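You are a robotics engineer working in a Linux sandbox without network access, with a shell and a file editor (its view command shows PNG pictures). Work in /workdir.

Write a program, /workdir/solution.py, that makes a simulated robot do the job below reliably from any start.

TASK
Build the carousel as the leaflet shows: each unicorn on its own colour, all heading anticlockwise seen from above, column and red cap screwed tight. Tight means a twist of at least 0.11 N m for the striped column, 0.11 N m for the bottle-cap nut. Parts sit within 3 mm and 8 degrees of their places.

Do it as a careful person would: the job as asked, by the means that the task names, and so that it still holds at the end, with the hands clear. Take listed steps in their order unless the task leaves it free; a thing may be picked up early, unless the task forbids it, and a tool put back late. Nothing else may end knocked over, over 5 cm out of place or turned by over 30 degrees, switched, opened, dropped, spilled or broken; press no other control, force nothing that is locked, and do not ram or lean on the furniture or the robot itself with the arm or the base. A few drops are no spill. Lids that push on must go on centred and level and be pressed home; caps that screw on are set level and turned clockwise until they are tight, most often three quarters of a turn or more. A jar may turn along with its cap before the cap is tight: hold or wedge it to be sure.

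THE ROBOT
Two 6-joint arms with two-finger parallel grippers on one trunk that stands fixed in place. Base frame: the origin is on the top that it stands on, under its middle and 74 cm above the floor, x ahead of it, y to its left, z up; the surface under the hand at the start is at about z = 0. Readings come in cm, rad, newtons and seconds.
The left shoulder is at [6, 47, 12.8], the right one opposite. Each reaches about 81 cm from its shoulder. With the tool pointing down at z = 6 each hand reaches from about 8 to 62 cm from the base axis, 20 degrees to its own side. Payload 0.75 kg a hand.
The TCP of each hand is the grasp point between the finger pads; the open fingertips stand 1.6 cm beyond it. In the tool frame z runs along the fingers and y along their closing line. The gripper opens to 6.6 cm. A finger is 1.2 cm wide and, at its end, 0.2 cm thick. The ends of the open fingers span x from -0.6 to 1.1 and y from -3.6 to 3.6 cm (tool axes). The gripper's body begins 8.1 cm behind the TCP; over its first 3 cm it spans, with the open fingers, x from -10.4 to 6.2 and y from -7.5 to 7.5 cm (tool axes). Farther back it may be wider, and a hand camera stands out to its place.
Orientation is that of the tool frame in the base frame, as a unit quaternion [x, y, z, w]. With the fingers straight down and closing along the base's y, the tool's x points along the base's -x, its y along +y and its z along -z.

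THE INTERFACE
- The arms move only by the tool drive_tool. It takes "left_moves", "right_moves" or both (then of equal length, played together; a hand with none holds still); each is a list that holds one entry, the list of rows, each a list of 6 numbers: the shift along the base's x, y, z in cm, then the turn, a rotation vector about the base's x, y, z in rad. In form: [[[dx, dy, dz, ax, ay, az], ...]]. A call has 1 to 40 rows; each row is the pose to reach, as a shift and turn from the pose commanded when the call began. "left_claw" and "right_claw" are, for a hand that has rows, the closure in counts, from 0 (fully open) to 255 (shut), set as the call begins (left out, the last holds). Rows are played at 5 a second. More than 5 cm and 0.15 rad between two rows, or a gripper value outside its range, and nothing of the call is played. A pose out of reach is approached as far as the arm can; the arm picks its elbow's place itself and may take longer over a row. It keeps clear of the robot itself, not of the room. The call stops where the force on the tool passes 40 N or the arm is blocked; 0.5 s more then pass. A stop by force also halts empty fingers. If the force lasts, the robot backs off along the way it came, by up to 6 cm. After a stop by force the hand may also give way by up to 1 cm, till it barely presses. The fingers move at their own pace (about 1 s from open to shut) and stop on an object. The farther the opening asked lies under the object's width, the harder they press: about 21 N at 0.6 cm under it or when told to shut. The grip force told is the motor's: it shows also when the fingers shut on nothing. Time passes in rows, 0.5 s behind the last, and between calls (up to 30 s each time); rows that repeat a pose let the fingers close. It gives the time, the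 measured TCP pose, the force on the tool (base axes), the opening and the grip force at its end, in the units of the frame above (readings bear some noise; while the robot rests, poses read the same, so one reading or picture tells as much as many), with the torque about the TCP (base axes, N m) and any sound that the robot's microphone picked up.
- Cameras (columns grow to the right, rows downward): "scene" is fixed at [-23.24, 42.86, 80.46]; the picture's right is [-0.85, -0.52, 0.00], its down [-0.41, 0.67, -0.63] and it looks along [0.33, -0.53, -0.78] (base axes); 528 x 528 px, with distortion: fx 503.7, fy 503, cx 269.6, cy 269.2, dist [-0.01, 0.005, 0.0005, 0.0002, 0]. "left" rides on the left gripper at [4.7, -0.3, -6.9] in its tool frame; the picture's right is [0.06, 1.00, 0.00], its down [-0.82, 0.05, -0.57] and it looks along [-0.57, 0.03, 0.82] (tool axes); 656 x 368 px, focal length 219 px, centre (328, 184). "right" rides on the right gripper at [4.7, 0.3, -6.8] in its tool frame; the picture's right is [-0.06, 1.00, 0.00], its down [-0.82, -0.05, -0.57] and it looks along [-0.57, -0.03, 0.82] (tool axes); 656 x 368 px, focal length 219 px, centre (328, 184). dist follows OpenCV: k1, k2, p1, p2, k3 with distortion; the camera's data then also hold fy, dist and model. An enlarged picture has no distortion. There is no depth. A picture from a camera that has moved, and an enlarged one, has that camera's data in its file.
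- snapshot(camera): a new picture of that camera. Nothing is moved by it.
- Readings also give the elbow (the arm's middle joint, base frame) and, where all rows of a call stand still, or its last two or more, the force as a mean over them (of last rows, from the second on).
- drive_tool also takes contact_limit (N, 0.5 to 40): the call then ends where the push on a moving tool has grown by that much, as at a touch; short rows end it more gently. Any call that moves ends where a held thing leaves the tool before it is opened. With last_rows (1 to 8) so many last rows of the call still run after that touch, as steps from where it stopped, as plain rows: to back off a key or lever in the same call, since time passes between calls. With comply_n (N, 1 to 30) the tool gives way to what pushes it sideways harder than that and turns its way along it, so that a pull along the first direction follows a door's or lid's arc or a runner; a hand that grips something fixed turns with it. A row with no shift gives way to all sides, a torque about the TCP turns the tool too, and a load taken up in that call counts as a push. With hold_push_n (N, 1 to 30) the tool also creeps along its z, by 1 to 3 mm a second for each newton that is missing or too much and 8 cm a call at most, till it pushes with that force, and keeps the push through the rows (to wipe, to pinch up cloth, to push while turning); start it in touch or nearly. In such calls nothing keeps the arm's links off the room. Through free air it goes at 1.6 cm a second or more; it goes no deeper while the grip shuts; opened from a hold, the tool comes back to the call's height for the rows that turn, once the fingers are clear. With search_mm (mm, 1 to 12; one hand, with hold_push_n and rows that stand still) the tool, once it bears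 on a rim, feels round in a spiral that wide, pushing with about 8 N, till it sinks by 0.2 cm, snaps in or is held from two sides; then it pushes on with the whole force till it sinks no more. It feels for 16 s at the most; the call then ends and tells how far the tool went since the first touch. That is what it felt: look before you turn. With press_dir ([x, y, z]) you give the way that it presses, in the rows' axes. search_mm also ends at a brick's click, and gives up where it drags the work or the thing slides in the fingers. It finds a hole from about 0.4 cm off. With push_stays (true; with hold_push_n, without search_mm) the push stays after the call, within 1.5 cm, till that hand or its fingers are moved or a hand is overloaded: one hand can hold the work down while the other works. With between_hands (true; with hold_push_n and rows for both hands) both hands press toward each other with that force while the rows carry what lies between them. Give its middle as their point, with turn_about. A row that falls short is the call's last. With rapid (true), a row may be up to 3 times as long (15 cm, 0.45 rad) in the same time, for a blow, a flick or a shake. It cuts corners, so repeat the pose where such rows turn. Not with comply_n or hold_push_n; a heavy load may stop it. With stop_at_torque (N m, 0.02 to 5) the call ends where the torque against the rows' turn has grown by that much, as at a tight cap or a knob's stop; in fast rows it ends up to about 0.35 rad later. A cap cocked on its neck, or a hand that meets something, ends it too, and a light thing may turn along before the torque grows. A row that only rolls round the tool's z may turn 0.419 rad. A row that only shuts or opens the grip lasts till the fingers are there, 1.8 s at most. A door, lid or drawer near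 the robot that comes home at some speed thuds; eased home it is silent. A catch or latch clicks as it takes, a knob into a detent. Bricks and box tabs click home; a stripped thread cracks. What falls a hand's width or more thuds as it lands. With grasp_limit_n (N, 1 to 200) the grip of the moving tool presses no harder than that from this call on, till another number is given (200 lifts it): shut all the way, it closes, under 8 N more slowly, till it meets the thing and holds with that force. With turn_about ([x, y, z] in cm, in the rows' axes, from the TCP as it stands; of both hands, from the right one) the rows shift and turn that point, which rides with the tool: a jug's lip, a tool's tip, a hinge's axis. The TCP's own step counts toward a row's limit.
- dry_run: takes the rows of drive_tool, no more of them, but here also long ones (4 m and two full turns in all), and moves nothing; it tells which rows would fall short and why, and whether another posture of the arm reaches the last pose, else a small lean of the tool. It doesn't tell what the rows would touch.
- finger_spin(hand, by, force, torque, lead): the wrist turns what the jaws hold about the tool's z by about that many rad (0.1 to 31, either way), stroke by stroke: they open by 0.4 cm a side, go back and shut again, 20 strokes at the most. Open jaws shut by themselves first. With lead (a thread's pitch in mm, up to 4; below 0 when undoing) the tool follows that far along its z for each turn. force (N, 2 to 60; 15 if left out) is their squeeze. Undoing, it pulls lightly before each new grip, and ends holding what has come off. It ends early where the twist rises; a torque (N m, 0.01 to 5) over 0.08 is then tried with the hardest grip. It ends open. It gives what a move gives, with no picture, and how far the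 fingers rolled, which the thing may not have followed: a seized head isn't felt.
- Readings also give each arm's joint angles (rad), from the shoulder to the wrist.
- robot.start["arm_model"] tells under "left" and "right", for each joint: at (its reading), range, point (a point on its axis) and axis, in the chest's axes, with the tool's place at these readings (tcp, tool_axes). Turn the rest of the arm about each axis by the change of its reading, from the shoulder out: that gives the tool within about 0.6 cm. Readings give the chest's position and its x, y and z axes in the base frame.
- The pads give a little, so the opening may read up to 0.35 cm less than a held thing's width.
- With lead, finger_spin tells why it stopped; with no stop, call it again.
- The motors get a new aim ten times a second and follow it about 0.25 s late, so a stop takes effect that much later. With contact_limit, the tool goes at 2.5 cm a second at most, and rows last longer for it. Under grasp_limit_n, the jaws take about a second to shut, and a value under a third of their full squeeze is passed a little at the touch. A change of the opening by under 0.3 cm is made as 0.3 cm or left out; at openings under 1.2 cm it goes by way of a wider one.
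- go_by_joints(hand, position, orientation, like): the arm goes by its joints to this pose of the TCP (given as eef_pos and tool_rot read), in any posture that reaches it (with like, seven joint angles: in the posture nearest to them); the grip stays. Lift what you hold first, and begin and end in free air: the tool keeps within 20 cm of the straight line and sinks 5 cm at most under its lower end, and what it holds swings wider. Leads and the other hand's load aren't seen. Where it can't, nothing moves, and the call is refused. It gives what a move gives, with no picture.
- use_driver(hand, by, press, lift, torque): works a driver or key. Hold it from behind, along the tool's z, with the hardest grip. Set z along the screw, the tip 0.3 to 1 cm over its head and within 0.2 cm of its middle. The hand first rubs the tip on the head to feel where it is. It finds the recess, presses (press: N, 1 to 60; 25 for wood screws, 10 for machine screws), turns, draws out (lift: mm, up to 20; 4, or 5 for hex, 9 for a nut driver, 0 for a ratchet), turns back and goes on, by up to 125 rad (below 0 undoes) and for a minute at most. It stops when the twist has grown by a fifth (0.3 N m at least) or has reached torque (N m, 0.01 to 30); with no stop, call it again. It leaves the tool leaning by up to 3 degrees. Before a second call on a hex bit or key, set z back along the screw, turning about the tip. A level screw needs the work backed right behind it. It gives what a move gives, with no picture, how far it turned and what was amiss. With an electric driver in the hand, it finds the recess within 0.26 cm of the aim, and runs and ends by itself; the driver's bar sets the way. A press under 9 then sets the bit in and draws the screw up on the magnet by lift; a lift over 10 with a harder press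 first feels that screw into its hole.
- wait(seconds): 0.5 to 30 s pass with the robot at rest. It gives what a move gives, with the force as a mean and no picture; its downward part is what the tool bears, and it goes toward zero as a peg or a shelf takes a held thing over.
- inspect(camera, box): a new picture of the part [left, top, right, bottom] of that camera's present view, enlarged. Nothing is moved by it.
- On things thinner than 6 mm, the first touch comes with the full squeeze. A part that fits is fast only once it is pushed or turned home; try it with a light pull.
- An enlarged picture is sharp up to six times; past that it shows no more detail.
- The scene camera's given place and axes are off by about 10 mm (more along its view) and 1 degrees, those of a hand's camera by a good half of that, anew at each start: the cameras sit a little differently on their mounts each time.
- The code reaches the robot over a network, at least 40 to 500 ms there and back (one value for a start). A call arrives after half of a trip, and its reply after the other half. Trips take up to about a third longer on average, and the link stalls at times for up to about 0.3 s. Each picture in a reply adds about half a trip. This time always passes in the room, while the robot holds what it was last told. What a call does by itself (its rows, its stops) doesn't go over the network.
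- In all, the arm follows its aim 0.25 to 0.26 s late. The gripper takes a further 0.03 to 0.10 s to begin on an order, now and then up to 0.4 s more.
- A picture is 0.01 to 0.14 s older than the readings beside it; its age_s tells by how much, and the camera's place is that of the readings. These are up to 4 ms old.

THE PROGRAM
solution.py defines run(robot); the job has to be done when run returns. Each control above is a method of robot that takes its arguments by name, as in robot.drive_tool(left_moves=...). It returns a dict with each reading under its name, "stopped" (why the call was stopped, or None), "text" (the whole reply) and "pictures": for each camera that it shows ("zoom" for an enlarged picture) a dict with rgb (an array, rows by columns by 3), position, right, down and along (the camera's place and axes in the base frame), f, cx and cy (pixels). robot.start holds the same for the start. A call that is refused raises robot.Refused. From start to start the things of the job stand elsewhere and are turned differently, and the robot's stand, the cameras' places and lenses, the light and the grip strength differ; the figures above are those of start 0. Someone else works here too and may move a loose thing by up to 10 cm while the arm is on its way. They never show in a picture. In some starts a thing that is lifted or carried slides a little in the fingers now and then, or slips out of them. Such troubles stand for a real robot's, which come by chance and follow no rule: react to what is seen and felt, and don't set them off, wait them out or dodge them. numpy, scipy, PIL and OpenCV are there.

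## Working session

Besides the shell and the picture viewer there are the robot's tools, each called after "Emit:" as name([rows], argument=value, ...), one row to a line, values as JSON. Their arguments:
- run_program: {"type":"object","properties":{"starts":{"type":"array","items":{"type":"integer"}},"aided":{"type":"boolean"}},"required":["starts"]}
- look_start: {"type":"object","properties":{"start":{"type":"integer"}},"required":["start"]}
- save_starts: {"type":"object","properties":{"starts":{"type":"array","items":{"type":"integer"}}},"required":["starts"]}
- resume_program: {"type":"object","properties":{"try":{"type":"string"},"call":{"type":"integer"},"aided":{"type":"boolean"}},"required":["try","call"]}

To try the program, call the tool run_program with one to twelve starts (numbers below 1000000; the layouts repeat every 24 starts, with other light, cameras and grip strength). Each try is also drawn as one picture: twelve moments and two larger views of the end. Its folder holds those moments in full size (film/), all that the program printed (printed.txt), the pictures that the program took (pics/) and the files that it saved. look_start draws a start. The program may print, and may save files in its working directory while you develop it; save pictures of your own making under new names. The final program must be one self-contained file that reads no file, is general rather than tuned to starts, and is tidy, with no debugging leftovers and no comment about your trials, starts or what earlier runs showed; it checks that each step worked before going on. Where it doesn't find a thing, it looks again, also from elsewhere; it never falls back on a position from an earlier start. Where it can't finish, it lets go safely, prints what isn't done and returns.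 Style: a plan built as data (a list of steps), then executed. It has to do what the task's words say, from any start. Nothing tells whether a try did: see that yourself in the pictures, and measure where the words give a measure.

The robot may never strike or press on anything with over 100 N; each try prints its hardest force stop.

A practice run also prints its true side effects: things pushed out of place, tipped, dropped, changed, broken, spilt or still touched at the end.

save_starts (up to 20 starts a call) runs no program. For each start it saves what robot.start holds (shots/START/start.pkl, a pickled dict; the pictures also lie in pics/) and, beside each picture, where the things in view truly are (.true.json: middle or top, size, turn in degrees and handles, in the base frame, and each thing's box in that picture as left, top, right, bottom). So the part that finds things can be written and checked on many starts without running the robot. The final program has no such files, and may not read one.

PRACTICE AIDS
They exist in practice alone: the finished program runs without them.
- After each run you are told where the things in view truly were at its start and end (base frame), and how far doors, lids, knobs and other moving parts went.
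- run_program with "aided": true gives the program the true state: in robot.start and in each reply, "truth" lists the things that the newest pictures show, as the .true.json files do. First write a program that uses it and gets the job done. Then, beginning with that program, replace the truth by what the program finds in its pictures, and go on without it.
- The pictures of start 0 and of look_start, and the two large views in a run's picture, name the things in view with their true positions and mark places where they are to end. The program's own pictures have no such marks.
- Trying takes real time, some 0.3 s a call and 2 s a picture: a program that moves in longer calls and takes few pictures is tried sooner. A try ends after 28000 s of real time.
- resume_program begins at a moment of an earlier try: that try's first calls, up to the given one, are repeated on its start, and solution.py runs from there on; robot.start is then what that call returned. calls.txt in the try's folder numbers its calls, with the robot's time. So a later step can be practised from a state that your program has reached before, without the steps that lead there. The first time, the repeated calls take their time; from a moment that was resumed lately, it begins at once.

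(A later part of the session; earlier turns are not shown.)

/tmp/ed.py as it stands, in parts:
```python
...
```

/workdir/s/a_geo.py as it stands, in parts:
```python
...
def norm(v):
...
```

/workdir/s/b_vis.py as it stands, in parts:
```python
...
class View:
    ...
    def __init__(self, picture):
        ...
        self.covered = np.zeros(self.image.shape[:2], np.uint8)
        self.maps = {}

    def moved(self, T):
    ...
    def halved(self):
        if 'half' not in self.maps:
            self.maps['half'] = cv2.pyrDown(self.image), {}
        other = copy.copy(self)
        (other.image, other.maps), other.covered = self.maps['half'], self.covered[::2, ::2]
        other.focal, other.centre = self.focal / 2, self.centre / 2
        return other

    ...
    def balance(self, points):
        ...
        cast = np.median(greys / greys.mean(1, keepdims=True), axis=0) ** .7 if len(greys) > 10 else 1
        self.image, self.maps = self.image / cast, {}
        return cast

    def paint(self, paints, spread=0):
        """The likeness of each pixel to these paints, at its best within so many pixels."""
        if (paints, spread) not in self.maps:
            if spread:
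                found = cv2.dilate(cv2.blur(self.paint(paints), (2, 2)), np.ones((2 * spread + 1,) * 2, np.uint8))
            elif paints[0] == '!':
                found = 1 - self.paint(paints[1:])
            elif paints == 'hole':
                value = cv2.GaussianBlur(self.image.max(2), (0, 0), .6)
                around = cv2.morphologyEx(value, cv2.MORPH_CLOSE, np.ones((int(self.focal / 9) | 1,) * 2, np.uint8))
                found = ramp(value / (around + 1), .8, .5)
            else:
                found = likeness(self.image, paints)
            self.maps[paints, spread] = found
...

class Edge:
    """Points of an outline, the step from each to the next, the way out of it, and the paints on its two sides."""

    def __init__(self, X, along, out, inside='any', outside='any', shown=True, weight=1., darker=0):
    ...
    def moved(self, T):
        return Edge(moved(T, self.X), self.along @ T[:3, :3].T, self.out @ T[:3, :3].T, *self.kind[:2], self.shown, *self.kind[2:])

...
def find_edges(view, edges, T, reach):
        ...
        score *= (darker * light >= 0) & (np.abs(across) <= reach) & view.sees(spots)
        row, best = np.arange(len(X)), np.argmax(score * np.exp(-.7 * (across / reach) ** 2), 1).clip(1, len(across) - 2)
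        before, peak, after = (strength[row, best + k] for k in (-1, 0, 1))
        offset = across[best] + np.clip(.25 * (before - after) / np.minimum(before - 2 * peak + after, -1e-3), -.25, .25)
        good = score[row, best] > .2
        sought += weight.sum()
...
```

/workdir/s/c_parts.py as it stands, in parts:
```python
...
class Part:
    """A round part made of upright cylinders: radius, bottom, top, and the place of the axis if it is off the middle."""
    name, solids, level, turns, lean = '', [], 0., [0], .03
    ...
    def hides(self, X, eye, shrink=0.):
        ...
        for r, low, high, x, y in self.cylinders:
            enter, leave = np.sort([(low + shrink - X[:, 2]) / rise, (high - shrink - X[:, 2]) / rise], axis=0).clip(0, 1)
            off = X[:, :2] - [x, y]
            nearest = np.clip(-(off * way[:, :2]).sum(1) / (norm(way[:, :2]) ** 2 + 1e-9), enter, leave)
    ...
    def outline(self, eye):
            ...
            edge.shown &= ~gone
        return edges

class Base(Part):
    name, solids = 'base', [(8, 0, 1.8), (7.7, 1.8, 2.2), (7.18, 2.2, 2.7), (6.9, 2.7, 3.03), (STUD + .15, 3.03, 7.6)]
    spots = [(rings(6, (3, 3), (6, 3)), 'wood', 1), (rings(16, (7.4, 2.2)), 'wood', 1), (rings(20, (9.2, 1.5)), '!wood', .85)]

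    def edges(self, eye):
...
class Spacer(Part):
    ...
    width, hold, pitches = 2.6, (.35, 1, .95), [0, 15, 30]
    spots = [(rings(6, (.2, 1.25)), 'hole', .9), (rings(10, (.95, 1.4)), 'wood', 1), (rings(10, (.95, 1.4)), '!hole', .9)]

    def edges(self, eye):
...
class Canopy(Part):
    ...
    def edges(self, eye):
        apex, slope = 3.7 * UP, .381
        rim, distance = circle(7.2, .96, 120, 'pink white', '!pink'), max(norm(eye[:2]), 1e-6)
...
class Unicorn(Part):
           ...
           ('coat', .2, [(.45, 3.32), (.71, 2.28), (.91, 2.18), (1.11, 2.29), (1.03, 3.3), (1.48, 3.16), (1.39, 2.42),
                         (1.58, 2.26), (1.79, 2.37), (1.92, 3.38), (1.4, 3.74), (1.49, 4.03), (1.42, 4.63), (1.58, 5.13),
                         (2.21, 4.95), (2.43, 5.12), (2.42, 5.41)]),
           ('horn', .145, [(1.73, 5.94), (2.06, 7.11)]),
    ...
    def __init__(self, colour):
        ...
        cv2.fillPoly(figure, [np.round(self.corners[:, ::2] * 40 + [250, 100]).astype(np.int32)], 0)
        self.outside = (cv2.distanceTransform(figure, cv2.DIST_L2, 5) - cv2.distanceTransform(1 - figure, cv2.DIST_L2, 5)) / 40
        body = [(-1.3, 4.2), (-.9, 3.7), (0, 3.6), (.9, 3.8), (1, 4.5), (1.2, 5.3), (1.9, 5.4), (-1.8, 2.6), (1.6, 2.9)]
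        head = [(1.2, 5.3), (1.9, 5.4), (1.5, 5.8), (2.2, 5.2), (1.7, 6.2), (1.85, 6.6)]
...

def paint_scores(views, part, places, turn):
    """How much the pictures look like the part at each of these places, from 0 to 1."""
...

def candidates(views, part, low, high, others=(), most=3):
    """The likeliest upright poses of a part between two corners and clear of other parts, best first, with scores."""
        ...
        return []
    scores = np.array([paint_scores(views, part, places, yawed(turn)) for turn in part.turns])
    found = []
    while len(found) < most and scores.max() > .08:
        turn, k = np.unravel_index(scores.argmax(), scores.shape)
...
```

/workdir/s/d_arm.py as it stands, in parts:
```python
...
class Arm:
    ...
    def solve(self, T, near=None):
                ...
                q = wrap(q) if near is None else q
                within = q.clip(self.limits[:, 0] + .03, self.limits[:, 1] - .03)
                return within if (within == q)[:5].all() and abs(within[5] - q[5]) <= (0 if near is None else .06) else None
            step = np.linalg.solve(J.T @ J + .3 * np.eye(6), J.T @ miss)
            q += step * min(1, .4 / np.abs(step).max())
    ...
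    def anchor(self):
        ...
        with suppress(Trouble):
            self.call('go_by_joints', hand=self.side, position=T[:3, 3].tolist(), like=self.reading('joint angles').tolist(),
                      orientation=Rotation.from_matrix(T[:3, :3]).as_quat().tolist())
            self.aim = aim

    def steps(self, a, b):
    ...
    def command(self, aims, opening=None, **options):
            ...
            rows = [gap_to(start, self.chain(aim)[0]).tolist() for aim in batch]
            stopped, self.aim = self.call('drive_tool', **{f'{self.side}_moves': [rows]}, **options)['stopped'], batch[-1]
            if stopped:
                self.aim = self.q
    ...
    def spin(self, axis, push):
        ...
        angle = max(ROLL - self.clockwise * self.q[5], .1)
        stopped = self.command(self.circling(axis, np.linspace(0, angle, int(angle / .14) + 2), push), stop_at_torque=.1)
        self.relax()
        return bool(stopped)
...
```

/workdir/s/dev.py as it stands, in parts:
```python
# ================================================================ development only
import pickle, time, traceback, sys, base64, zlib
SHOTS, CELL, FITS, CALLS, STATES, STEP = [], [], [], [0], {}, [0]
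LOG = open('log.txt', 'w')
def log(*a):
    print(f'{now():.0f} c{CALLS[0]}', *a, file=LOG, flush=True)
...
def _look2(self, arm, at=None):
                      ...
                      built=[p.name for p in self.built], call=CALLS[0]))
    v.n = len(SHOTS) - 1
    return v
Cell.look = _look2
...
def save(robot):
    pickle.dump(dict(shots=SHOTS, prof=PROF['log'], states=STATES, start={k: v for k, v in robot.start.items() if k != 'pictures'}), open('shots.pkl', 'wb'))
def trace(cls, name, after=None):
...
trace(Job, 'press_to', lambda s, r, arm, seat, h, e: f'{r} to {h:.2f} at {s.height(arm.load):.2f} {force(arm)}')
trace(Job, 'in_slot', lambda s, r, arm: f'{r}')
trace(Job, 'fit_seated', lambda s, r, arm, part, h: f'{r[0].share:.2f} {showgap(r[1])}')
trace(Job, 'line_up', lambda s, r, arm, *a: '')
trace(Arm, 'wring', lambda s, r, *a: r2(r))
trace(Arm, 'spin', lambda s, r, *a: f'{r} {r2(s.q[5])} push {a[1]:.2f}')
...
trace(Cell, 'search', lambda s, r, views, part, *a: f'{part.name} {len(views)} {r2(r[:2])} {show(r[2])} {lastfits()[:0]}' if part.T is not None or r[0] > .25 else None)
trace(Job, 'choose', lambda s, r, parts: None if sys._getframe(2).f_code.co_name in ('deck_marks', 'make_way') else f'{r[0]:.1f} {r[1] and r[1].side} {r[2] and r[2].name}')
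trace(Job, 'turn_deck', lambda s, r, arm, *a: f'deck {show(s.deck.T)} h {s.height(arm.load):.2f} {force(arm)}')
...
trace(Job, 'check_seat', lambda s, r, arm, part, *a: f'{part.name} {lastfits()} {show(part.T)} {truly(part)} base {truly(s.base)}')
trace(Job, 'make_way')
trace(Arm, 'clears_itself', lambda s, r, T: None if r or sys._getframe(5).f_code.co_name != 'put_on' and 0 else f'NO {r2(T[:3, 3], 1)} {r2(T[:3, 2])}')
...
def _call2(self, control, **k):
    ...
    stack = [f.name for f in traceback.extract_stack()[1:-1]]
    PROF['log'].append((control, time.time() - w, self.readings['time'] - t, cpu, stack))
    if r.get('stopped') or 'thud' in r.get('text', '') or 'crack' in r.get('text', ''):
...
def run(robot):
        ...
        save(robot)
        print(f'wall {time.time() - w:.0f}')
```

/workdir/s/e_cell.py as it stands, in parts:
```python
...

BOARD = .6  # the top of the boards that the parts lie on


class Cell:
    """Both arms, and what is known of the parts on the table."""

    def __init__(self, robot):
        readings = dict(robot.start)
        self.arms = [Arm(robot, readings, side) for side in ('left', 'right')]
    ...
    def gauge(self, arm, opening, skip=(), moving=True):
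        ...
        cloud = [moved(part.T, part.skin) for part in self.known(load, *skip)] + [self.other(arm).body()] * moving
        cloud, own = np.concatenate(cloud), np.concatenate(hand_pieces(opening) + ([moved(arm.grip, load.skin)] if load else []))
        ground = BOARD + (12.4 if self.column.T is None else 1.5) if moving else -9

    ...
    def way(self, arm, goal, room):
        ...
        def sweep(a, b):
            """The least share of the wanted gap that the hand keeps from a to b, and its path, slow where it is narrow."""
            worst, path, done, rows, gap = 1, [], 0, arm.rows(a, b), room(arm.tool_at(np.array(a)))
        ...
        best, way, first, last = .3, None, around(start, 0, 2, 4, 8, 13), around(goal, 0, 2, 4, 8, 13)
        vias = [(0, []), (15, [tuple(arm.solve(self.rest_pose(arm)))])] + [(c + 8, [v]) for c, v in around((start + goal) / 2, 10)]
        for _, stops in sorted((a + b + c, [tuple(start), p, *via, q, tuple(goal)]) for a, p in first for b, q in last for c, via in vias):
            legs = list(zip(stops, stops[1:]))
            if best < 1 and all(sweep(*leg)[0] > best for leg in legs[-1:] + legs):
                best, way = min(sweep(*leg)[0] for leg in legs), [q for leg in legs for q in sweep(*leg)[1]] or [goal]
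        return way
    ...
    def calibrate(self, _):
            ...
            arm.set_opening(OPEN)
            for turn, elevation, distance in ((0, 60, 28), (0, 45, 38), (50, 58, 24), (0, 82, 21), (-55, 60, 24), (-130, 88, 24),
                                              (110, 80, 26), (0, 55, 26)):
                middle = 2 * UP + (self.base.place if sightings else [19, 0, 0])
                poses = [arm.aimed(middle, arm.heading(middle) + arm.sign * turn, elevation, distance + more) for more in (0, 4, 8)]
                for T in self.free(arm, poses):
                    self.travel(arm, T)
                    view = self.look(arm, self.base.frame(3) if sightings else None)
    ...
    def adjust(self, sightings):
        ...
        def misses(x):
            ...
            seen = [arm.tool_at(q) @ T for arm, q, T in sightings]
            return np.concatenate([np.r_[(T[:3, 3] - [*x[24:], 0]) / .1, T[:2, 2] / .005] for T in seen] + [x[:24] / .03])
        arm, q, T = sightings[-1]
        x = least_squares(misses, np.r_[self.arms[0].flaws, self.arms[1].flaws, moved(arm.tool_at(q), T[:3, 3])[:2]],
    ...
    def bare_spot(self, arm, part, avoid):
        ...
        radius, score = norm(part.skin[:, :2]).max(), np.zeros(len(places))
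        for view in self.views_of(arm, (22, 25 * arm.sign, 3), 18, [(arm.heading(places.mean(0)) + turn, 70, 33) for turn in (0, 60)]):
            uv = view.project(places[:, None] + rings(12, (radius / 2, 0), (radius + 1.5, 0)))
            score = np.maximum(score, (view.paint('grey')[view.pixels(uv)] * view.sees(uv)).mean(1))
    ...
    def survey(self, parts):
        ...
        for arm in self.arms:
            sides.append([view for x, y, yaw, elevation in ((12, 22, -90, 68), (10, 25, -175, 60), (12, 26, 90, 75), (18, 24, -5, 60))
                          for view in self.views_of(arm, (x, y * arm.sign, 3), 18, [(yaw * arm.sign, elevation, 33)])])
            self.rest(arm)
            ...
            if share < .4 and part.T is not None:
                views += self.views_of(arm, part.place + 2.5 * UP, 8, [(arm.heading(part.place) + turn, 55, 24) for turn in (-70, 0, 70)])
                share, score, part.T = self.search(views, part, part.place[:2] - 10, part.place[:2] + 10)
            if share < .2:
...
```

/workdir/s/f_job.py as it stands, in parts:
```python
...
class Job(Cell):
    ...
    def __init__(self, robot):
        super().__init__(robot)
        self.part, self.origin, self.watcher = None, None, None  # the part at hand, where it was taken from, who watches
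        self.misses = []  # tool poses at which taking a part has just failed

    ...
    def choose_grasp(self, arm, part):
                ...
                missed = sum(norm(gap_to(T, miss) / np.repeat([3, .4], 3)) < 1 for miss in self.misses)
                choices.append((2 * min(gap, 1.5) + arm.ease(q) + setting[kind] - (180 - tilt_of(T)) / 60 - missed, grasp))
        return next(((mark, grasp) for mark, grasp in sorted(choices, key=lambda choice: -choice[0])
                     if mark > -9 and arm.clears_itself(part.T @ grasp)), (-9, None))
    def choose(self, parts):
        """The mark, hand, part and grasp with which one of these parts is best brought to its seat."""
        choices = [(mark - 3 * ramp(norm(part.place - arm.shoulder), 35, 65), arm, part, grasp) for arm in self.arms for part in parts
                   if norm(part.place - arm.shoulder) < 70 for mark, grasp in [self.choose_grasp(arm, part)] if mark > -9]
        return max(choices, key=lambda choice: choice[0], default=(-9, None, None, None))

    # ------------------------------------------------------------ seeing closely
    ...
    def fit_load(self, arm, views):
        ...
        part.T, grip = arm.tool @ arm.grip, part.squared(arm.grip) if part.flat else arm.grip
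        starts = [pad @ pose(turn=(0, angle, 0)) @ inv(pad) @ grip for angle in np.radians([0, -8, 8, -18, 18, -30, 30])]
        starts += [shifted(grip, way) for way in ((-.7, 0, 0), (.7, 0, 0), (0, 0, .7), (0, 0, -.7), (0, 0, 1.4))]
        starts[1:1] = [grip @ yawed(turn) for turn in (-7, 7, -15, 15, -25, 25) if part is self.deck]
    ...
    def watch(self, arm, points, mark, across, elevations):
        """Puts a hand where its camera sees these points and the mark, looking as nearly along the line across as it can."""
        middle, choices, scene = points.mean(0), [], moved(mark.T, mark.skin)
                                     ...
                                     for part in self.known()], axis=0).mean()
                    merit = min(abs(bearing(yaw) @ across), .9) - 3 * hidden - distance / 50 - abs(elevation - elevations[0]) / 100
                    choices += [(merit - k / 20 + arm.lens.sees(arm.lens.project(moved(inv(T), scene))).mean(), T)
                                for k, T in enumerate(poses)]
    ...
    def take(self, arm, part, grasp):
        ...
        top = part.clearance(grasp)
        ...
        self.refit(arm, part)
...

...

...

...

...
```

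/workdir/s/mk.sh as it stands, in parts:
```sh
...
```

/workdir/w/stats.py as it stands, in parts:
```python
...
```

```bash
cd /workdir/s; python3 - <<'EOF'
exec(open('/tmp/ed.py').read())
B,C,D,E,F,G='b_vis.py','c_parts.py','d_arm.py','e_cell.py','f_job.py','g_plan.py'
sub(B,'''        return Edge(moved(T, self.X), self.along @ T[:3, :3].T, self.out @ T[:3, :3].T, *self.kind[:2], self.shown, *self.kind[2:])''',
'''        turn = T[:3, :3].T
        return Edge(moved(T, self.X), self.along @ turn, self.out @ turn, *self.kind[:2], self.shown, *self.kind[2:])''')
sub(B,'''        row, best = np.arange(len(X)), np.argmax(score * np.exp(-.7 * (across / reach) ** 2), 1).clip(1, len(across) - 2)
''','''        row = np.arange(len(X))
        best = np.argmax(score * np.exp(-.7 * (across / reach) ** 2), 1).clip(1, len(across) - 2)
''')
sub(B,'''        offset = across[best] + np.clip(.25 * (before - after) / np.minimum(before - 2 * peak + after, -1e-3), -.25, .25)
''','''        offset = across[best] + .25 * np.clip((before - after) / np.minimum(before - 2 * peak + after, -1e-3), -1, 1)
''')
sub(C,'''"""A round part made of upright cylinders: radius, bottom, top, and the place of the axis if it is off the middle."""''',
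'''"""A part made of upright cylinders: radius, bottom, top, and the place of the axis if it is off the middle."""''')
sub(C,'''            enter, leave = np.sort([(low + shrink - X[:, 2]) / rise, (high - shrink - X[:, 2]) / rise], axis=0).clip(0, 1)
''','''            enter, leave = np.sort([(z - X[:, 2]) / rise for z in (low + shrink, high - shrink)], axis=0).clip(0, 1)
''')
sub(C,'''(rings(16, (7.4, 2.2)), 'wood', 1), (rings(20''','''(rings(16, (7.4, 2.2)), 'wood', 1),
             (rings(20''')
sub(C,'''(rings(10, (.95, 1.4)), 'wood', 1), (rings(10, (.95, 1.4)), '!hole', .9)]''','''(rings(10, (.95, 1.4)), 'wood', 1),
             (rings(10, (.95, 1.4)), '!hole', .9)]''')
swap(C,'''        apex, slope = 3.7 * UP, .381''','''        return edges''','''        apex, slope, stripes = 3.7 * UP, .381, 'pink white'
        rim, distance = circle(7.2, .96, 120, stripes, '!pink'), max(norm(eye[:2]), 1e-6)
        rim.shown &= slope * rim.out @ eye + eye[2] > apex[2]
        edges = [rim, circle(7.2, 0, 90, stripes, '!pink').facing(eye, 1, .3),
                 *flanks(7.2, .05, .7, eye, 14, stripes, '!pink'), circle(1.348, 4.8, 40, 'wood'),
                 circle(1.348, 3.19, 30, 'wood', stripes, weight=.5).facing(eye),
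                 *flanks(1.348, 3.4, 4.7, eye, 6, 'wood', '!wood'), *bore_outline(4.8)]
        cosine = (apex[2] - eye[2]) / slope / distance
        for sign in (-1, 1) if abs(cosine) < .9 else ():
            u = bearing(np.degrees(np.arctan2(eye[1], eye[0]) + sign * np.arccos(cosine)))
            down = u - slope * UP
            edges.append(line(apex + 1.6 * down, apex + 7 * down, 24, unit(slope * u + UP), stripes, '!pink'))
''')
sub(C,'''(1.42, 4.63), (1.58, 5.13),
                         (2.21''','''(1.42, 4.63),
                         (1.58, 5.13), (2.21''')
sub(C,'''        self.outside = (cv2.distanceTransform(figure, cv2.DIST_L2, 5) - cv2.distanceTransform(1 - figure, cv2.DIST_L2, 5)) / 40
''','''        self.outside = np.subtract(*(cv2.distanceTransform(side, cv2.DIST_L2, 5) for side in (figure, 1 - figure))) / 40
''')
sub(D,'''                within = q.clip(self.limits[:, 0] + .03, self.limits[:, 1] - .03)
                return within if (within == q)[:5].all() and abs(within[5] - q[5]) <= (0 if near is None else .06) else None
''','''                within, spare = q.clip(self.limits[:, 0] + .03, self.limits[:, 1] - .03), 0 if near is None else .06
                return within if (np.abs(within - q) <= [0, 0, 0, 0, 0, spare]).all() else None
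''')
sub(D,'''            self.call('go_by_joints', hand=self.side, position=T[:3, 3].tolist(), like=self.reading('joint angles').tolist(),
                      orientation=Rotation.from_matrix(T[:3, :3]).as_quat().tolist())
''','''            self.call('go_by_joints', hand=self.side, position=T[:3, 3].tolist(),
                      orientation=Rotation.from_matrix(T[:3, :3]).as_quat().tolist(),
                      like=self.reading('joint angles').tolist())
''')
sub(D,'''            stopped, self.aim = self.call('drive_tool', **{f'{self.side}_moves': [rows]}, **options)['stopped'], batch[-1]
''','''            stopped = self.call('drive_tool', **{f'{self.side}_moves': [rows]}, **options)['stopped']
            self.aim = batch[-1]
''')
sub(D,'''        stopped = self.command(self.circling(axis, np.linspace(0, angle, int(angle / .14) + 2), push), stop_at_torque=.1)
''','''        aims = self.circling(axis, np.linspace(0, angle, int(angle / .14) + 2), push)
        stopped = self.command(aims, stop_at_torque=.1)
''')
sub(E,'''        cloud, own = np.concatenate(cloud), np.concatenate(hand_pieces(opening) + ([moved(arm.grip, load.skin)] if load else []))
''','''        own = hand_pieces(opening) + ([moved(arm.grip, load.skin)] if load else [])
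        cloud, own = np.concatenate(cloud), np.concatenate(own)
''')
sub(E,'''"""The least share of the wanted gap that the hand keeps from a to b, and its path, slow where it is narrow."""''',
'''"""The least share of the wanted gap that the hand keeps from a to b, and its path, slow where narrow."""''')
sub(E,'''        vias = [(0, []), (15, [tuple(arm.solve(self.rest_pose(arm)))])] + [(c + 8, [v]) for c, v in around((start + goal) / 2, 10)]
        for _, stops in sorted((a + b + c, [tuple(start), p, *via, q, tuple(goal)]) for a, p in first for b, q in last for c, via in vias):
''','''        vias = [(0, []), (15, [tuple(arm.solve(self.rest_pose(arm)))])]
        vias += [(cost + 8, [q]) for cost, q in around((start + goal) / 2, 10)]
        for _, stops in sorted((a + b + c, [tuple(start), p, *via, q, tuple(goal)])
                               for a, p in first for b, q in last for c, via in vias):
''')
sub(E,'''BOARD = .6  # the top of the boards that the parts lie on
''','''BOARD = .6  # the top of the boards that the parts lie on

# How the left hand looks at the base: turn from its heading, elevation and distance. The right one mirrors that.
BASE_VIEWS = [(0, 60, 28), (0, 45, 38), (50, 58, 24), (0, 82, 21), (-55, 60, 24), (-130, 88, 24), (110, 80, 26),
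              (0, 55, 26)]
# How it looks over its side of the table: at x and y, toward which yaw and from which elevation.
TABLE_VIEWS = [(12, 22, -90, 68), (10, 25, -175, 60), (12, 26, 90, 75), (18, 24, -5, 60)]
''')
sub(E,'''            for turn, elevation, distance in ((0, 60, 28), (0, 45, 38), (50, 58, 24), (0, 82, 21), (-55, 60, 24), (-130, 88, 24),
                                              (110, 80, 26), (0, 55, 26)):
''','''            for turn, elevation, distance in BASE_VIEWS:
''')
sub(E,'''                poses = [arm.aimed(middle, arm.heading(middle) + arm.sign * turn, elevation, distance + more) for more in (0, 4, 8)]
                for T in self.free(arm, poses):
''','''                yaw = arm.heading(middle) + arm.sign * turn
                for T in self.free(arm, [arm.aimed(middle, yaw, elevation, distance + more) for more in (0, 4, 8)]):
''')
sub(E,'''            return np.concatenate([np.r_[(T[:3, 3] - [*x[24:], 0]) / .1, T[:2, 2] / .005] for T in seen] + [x[:24] / .03])
''','''            offs = [np.r_[(T[:3, 3] - [*x[24:], 0]) / .1, T[:2, 2] / .005] for T in seen]
            return np.concatenate(offs + [x[:24] / .03])
''')
sub(E,'''        for view in self.views_of(arm, (22, 25 * arm.sign, 3), 18, [(arm.heading(places.mean(0)) + turn, 70, 33) for turn in (0, 60)]):
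''','''        ways = [(arm.heading(places.mean(0)) + turn, 70, 33) for turn in (0, 60)]
        for view in self.views_of(arm, (22, 25 * arm.sign, 3), 18, ways):
''')
sub(E,'''            sides.append([view for x, y, yaw, elevation in ((12, 22, -90, 68), (10, 25, -175, 60), (12, 26, 90, 75), (18, 24, -5, 60))
''','''            sides.append([view for x, y, yaw, elevation in TABLE_VIEWS
''')
sub(E,'''                views += self.views_of(arm, part.place + 2.5 * UP, 8, [(arm.heading(part.place) + turn, 55, 24) for turn in (-70, 0, 70)])
''','''                ways = [(arm.heading(part.place) + turn, 55, 24) for turn in (-70, 0, 70)]
                views += self.views_of(arm, part.place + 2.5 * UP, 8, ways)
''')
sub(F,'''        self.part, self.origin, self.watcher = None, None, None  # the part at hand, where it was taken from, who watches
''','''        self.part, self.origin = None, None  # the part at hand, and where it was taken from
        self.watcher = None  # the arm that watches it
''')
sub(F,'''                choices.append((2 * min(gap, 1.5) + arm.ease(q) + setting[kind] - (180 - tilt_of(T)) / 60 - missed, grasp))
''','''                mark = 2 * min(gap, 1.5) + arm.ease(q) + setting[kind] - (180 - tilt_of(T)) / 60 - missed
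                choices.append((mark, grasp))
''')
sub(F,'''        choices = [(mark - 3 * ramp(norm(part.place - arm.shoulder), 35, 65), arm, part, grasp) for arm in self.arms for part in parts
                   if norm(part.place - arm.shoulder) < 70 for mark, grasp in [self.choose_grasp(arm, part)] if mark > -9]
''','''        choices = [(mark - 3 * ramp(norm(part.place - arm.shoulder), 35, 65), arm, part, grasp)
                   for arm in self.arms for part in parts if norm(part.place - arm.shoulder) < 70
                   for mark, grasp in [self.choose_grasp(arm, part)] if mark > -9]
''')
sub(F,'''        starts = [pad @ pose(turn=(0, angle, 0)) @ inv(pad) @ grip for angle in np.radians([0, -8, 8, -18, 18, -30, 30])]
''','''        starts = [pad @ pose(turn=(0, tip, 0)) @ inv(pad) @ grip for tip in np.radians([0, -8, 8, -18, 18, -30, 30])]
''')
sub(F,'''"""Puts a hand where its camera sees these points and the mark, looking as nearly along the line across as it can."""''',
'''"""Puts a hand where its camera sees these points and the mark, if it can along the line across."""''')
sub(F,'''                    merit = min(abs(bearing(yaw) @ across), .9) - 3 * hidden - distance / 50 - abs(elevation - elevations[0]) / 100
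''','''                    merit = (min(abs(bearing(yaw) @ across), .9) - 3 * hidden - distance / 50
                             - abs(elevation - elevations[0]) / 100)
''')
sub(F,'''        lookouts = [raised(part.T @ grasp @ pose((0, aside, 0)), top + more) for more in (2, 5, .5) for aside in part.asides]
''','''        lookouts = [raised(part.T @ grasp @ pose((0, y, 0)), top + more) for more in (2, 5, .5) for y in part.asides]
''')
sub(F,'''    def in_slot(self, arm):
        """Whether the unicorn in the hand is seen to stand in its slot."""
        self.measure(arm)
        return norm(gap_to(self.seat(arm.load), arm.load.T)[:2]) < .45 and self.height(arm.load) < .8
''','''    def gets_home(self, arm, seat):
        """Whether the load, once it has engaged, gets as far as it goes without being screwed."""
        part = arm.load
        if part.flat:
            self.measure(arm)
            return norm(gap_to(self.seat(part), part.T)[:2]) < .45 and self.height(part) < .8
        return part.thread > 0 or self.press_to(arm, seat, -.1, .3) or self.press_to(arm, seat, -.4, .6)
''')
sub(F,'''            if self.press_to(arm, seat, entry + part.feel[-1][1] - .4, entry - part.bite):
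                if self.in_slot(arm) if part.flat else part.thread or self.press_to(arm, seat, -.1, .3) or self.press_to(arm, seat, -.4, .6):
                    return
''','''            if self.press_to(arm, seat, entry + part.feel[-1][1] - .4, entry - part.bite) and self.gets_home(arm, seat):
                return
''')
swap(F,'''    def make_way(self, waiting, least):''','''    def regrip(''','''    def set_aside(self, waiting, least):
        """Sets a part aside, if that gets the mark for serving one of these above the least. Tells whether it did."""
        for other in self.known(*self.built, *self.unicorns, *self.fixtures, *waiting):
            was, other.T = other.T, None
            (mark, _, freed, _), other.T = self.choose(waiting), was
            _, arm, _, grasp = self.choose([other]) if mark > least else (0, None, None, None)
            if arm is not None:
                spots = [T @ yawed(yaw) for T in self.bare_spot(arm, other, freed) for yaw in range(0, 360, 45)]
                room = self.gauge(arm, other.width + 1.6, [other], False)
                for T in spots:
                    if room(T @ grasp) > 1.5 and arm.solve(T @ grasp) is not None:
                        self.pick(arm, other, grasp)
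                        self.origin = raised(T, -.1)
                        self.set_down(arm)
                        return True
        return False

    def bring_slot_round(self, waiting, least):
        """Turns the deck by a unicorn on it, if that gets the mark for serving a waiting one above the least."""
        marks = self.deck_marks(waiting)
        choices = [(self.best_turn(arm, part.T @ grasp, marks)[0], arm, part, grasp)
                   for part in self.built if part.flat for arm in self.arms for grasp in part.grasps()
                   if self.gauge(arm, 2, [part], False)(part.T @ grasp) > .4]
        mark, arm, part, grasp = max(choices, key=lambda choice: choice[0], default=(-9, None, None, None))
        if mark > least:
            self.take(arm, part, grasp)
            self.turn_deck(arm, marks)
            self.release(arm)
            part.T = self.seat(part)
            self.rest(arm)
            self.locate(arm)

''')
sub(F,'''                if choice[0] < 0:
                    self.make_way(waiting, choice[0] + 1.5)
                    choice = self.choose(waiting)
''','''                if choice[0] < 0:
                    if not self.set_aside(waiting, choice[0] + 1.5) and waiting[0].flat:
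                        self.bring_slot_round(waiting, choice[0] + 1.5)
                    choice = self.choose(waiting)
''')
sub(F,'''                   for q in [arm.solve(raised(part.T @ grasp, part.clearance(grasp) + .5))] if q is not None and abs(q[5]) < ROLL]
''','''                   for q in [arm.solve(raised(part.T @ grasp, part.clearance(grasp) + .5))]
                   if q is not None and abs(q[5]) < ROLL]
''')
sub(G,'''        *[(f'{nth} unicorn on its colour', Job.put_on, UNICORNS) for nth in ('first', 'second', 'third', 'fourth', 'fifth')],
''','''        *[(f'{nth} unicorn on its colour', Job.put_on, UNICORNS)
          for nth in ('first', 'second', 'third', 'fourth', 'fifth')],
''')
X='dev.py'
sub(X,"trace(Job, 'in_slot', lambda s, r, arm: f'{r}')","trace(Job, 'gets_home', lambda s, r, arm, seat: f'{r}')")
sub(X,"trace(Job, 'make_way')","trace(Job, 'set_aside', lambda s, r, *a: f'{r}')\ntrace(Job, 'bring_slot_round')")
sub(X,"('deck_marks', 'make_way')","('deck_marks', 'set_aside')")
sub(X,"trace(Arm, 'wring', lambda s, r, *a: r2(r))","TW = []\ntrace(Arm, 'wring', lambda s, r, *a: f'{r2(r)} {[TW.pop(0) for _ in list(TW)]}')")
sub(X,"    PROF['log'].append(","    if 'wring' in stack:\n        TW.append((round(float(-self.reading('wrist_torque') @ self.tool[:3, 2]), 2), round(float(self.q[5]), 3)))\n    PROF['log'].append(")
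EOF
awk 'length>120 {print FILENAME":"FNR": "$0}' [a-g]_*.py; grep -n "make_way\|in_slot" *.py ../w/mock.py; ./mk.sh dev.py; cd ../w; (timeout 280 python3 mock.py 4 | tail -3) & (timeout 280 python3 mock.py 10 0.05 | tail -8); wait
```

```text
220 c97 s3 Trouble: the carousel is not where it was.
326 c145 s5 Trouble: the column is not where it was.
348 c155 s5 Trouble: the column is not where it was.
646 c298 s9 Trouble: the carousel is not where it was.
812 c380 s12 Trouble: the cap is not in the hand as it should be.
830 c389 s12 Trouble: the cap is not in the hand as it should be.
939 c440 s15 The carousel is built.
939 c440 s15 wall 54
801 c379 s15 The carousel is built.
801 c379 s15 wall 60
```

```bash
cd /workdir/s; ./mk.sh dev.py; grep -c "def _look2" ../solution.py
```

```text
1
```

Emit:
run_program(starts=[60,61,62,63,64,65,66,67,68,69,70,71])

```text
start 60: the simulator could not run this start; take another

start 61: the simulator could not run this start; take another

start 62: the simulator could not run this start; take another

start 63: the simulator could not run this start; take another

start 64: the simulator could not run this start; take another

start 65: the simulator could not run this start; take another

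start 66: the simulator could not run this start; take another

start 67: the simulator could not run this start; take another

start 68: the simulator could not run this start; take another

start 69: the program did not end by itself; ended at 135 s after 64 calls; force stops 0; side effects: none; picture: runs/054_start69/film.png
truly, at the start (base frame, cm): carousel base middle [16.5, -3.1, 3.8], turned -114.0 degrees; wooden spacer middle [2.5, 20.0, 1.3], turned 81.0 degrees; carousel deck middle [2.4, -27.2, 1.6], turned -158.0 degrees; pink carousel unicorn middle [9.8, 27.9, 4.2], turned -99.0 degrees; yellow carousel unicorn middle [3.8, 28.9, 4.2], turned -99.0 degrees; green carousel unicorn middle [15.7, 27.0, 4.2], turned -99.0 degrees; blue carousel unicorn middle [8.4, 19.0, 4.2], turned -99.0 degrees; purple carousel unicorn middle [14.3, 18.1, 4.2], turned -99.0 degrees; striped canopy middle [23.4, -34.3, 2.8], turned -98.0 degrees; striped column middle [22.3, 16.9, 6.8], turned 81.0 degrees; bottle-cap nut middle [22.1, 28.0, 1.3], turned 106.0 degrees; carousel leaflet middle [43.3, -10.8, 13.3], turned -90.0 degrees; rider board middle [13.6, 22.8, 1.1], turned -99.0 degrees; canopy board middle [12.1, -25.6, 0.3], turned -96.0 degrees
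truly, at the end (base frame, cm): carousel base middle [16.5, -3.1, 3.8], turned -114.0 degrees; wooden spacer middle [2.5, 20.0, 1.3], turned 81.0 degrees; carousel deck middle [2.4, -27.2, 1.6], turned -158.0 degrees; pink carousel unicorn middle [9.8, 27.9, 4.2], turned -99.0 degrees; yellow carousel unicorn middle [3.8, 28.9, 4.2], turned -99.0 degrees; green carousel unicorn middle [15.7, 27.0, 4.2], turned -99.0 degrees; blue carousel unicorn middle [8.4, 19.0, 4.2], turned -99.0 degrees; purple carousel unicorn middle [14.3, 18.1, 4.2], turned -99.0 degrees; striped canopy middle [23.4, -34.3, 2.8], turned -98.0 degrees; striped column middle [22.3, 16.9, 6.8], turned 81.0 degrees; bottle-cap nut middle [22.1, 28.0, 1.3], turned 106.0 degrees; rider board middle [13.6, 22.8, 1.1], turned -99.0 degrees; canopy board middle [12.1, -25.6, 0.3], turned -96.0 degrees; carousel leaflet middle [43.3, -10.8, 13.3], turned -90.0 degrees

start 70: the simulator could not run this start; take another

start 71: the simulator could not run this start; take another
```

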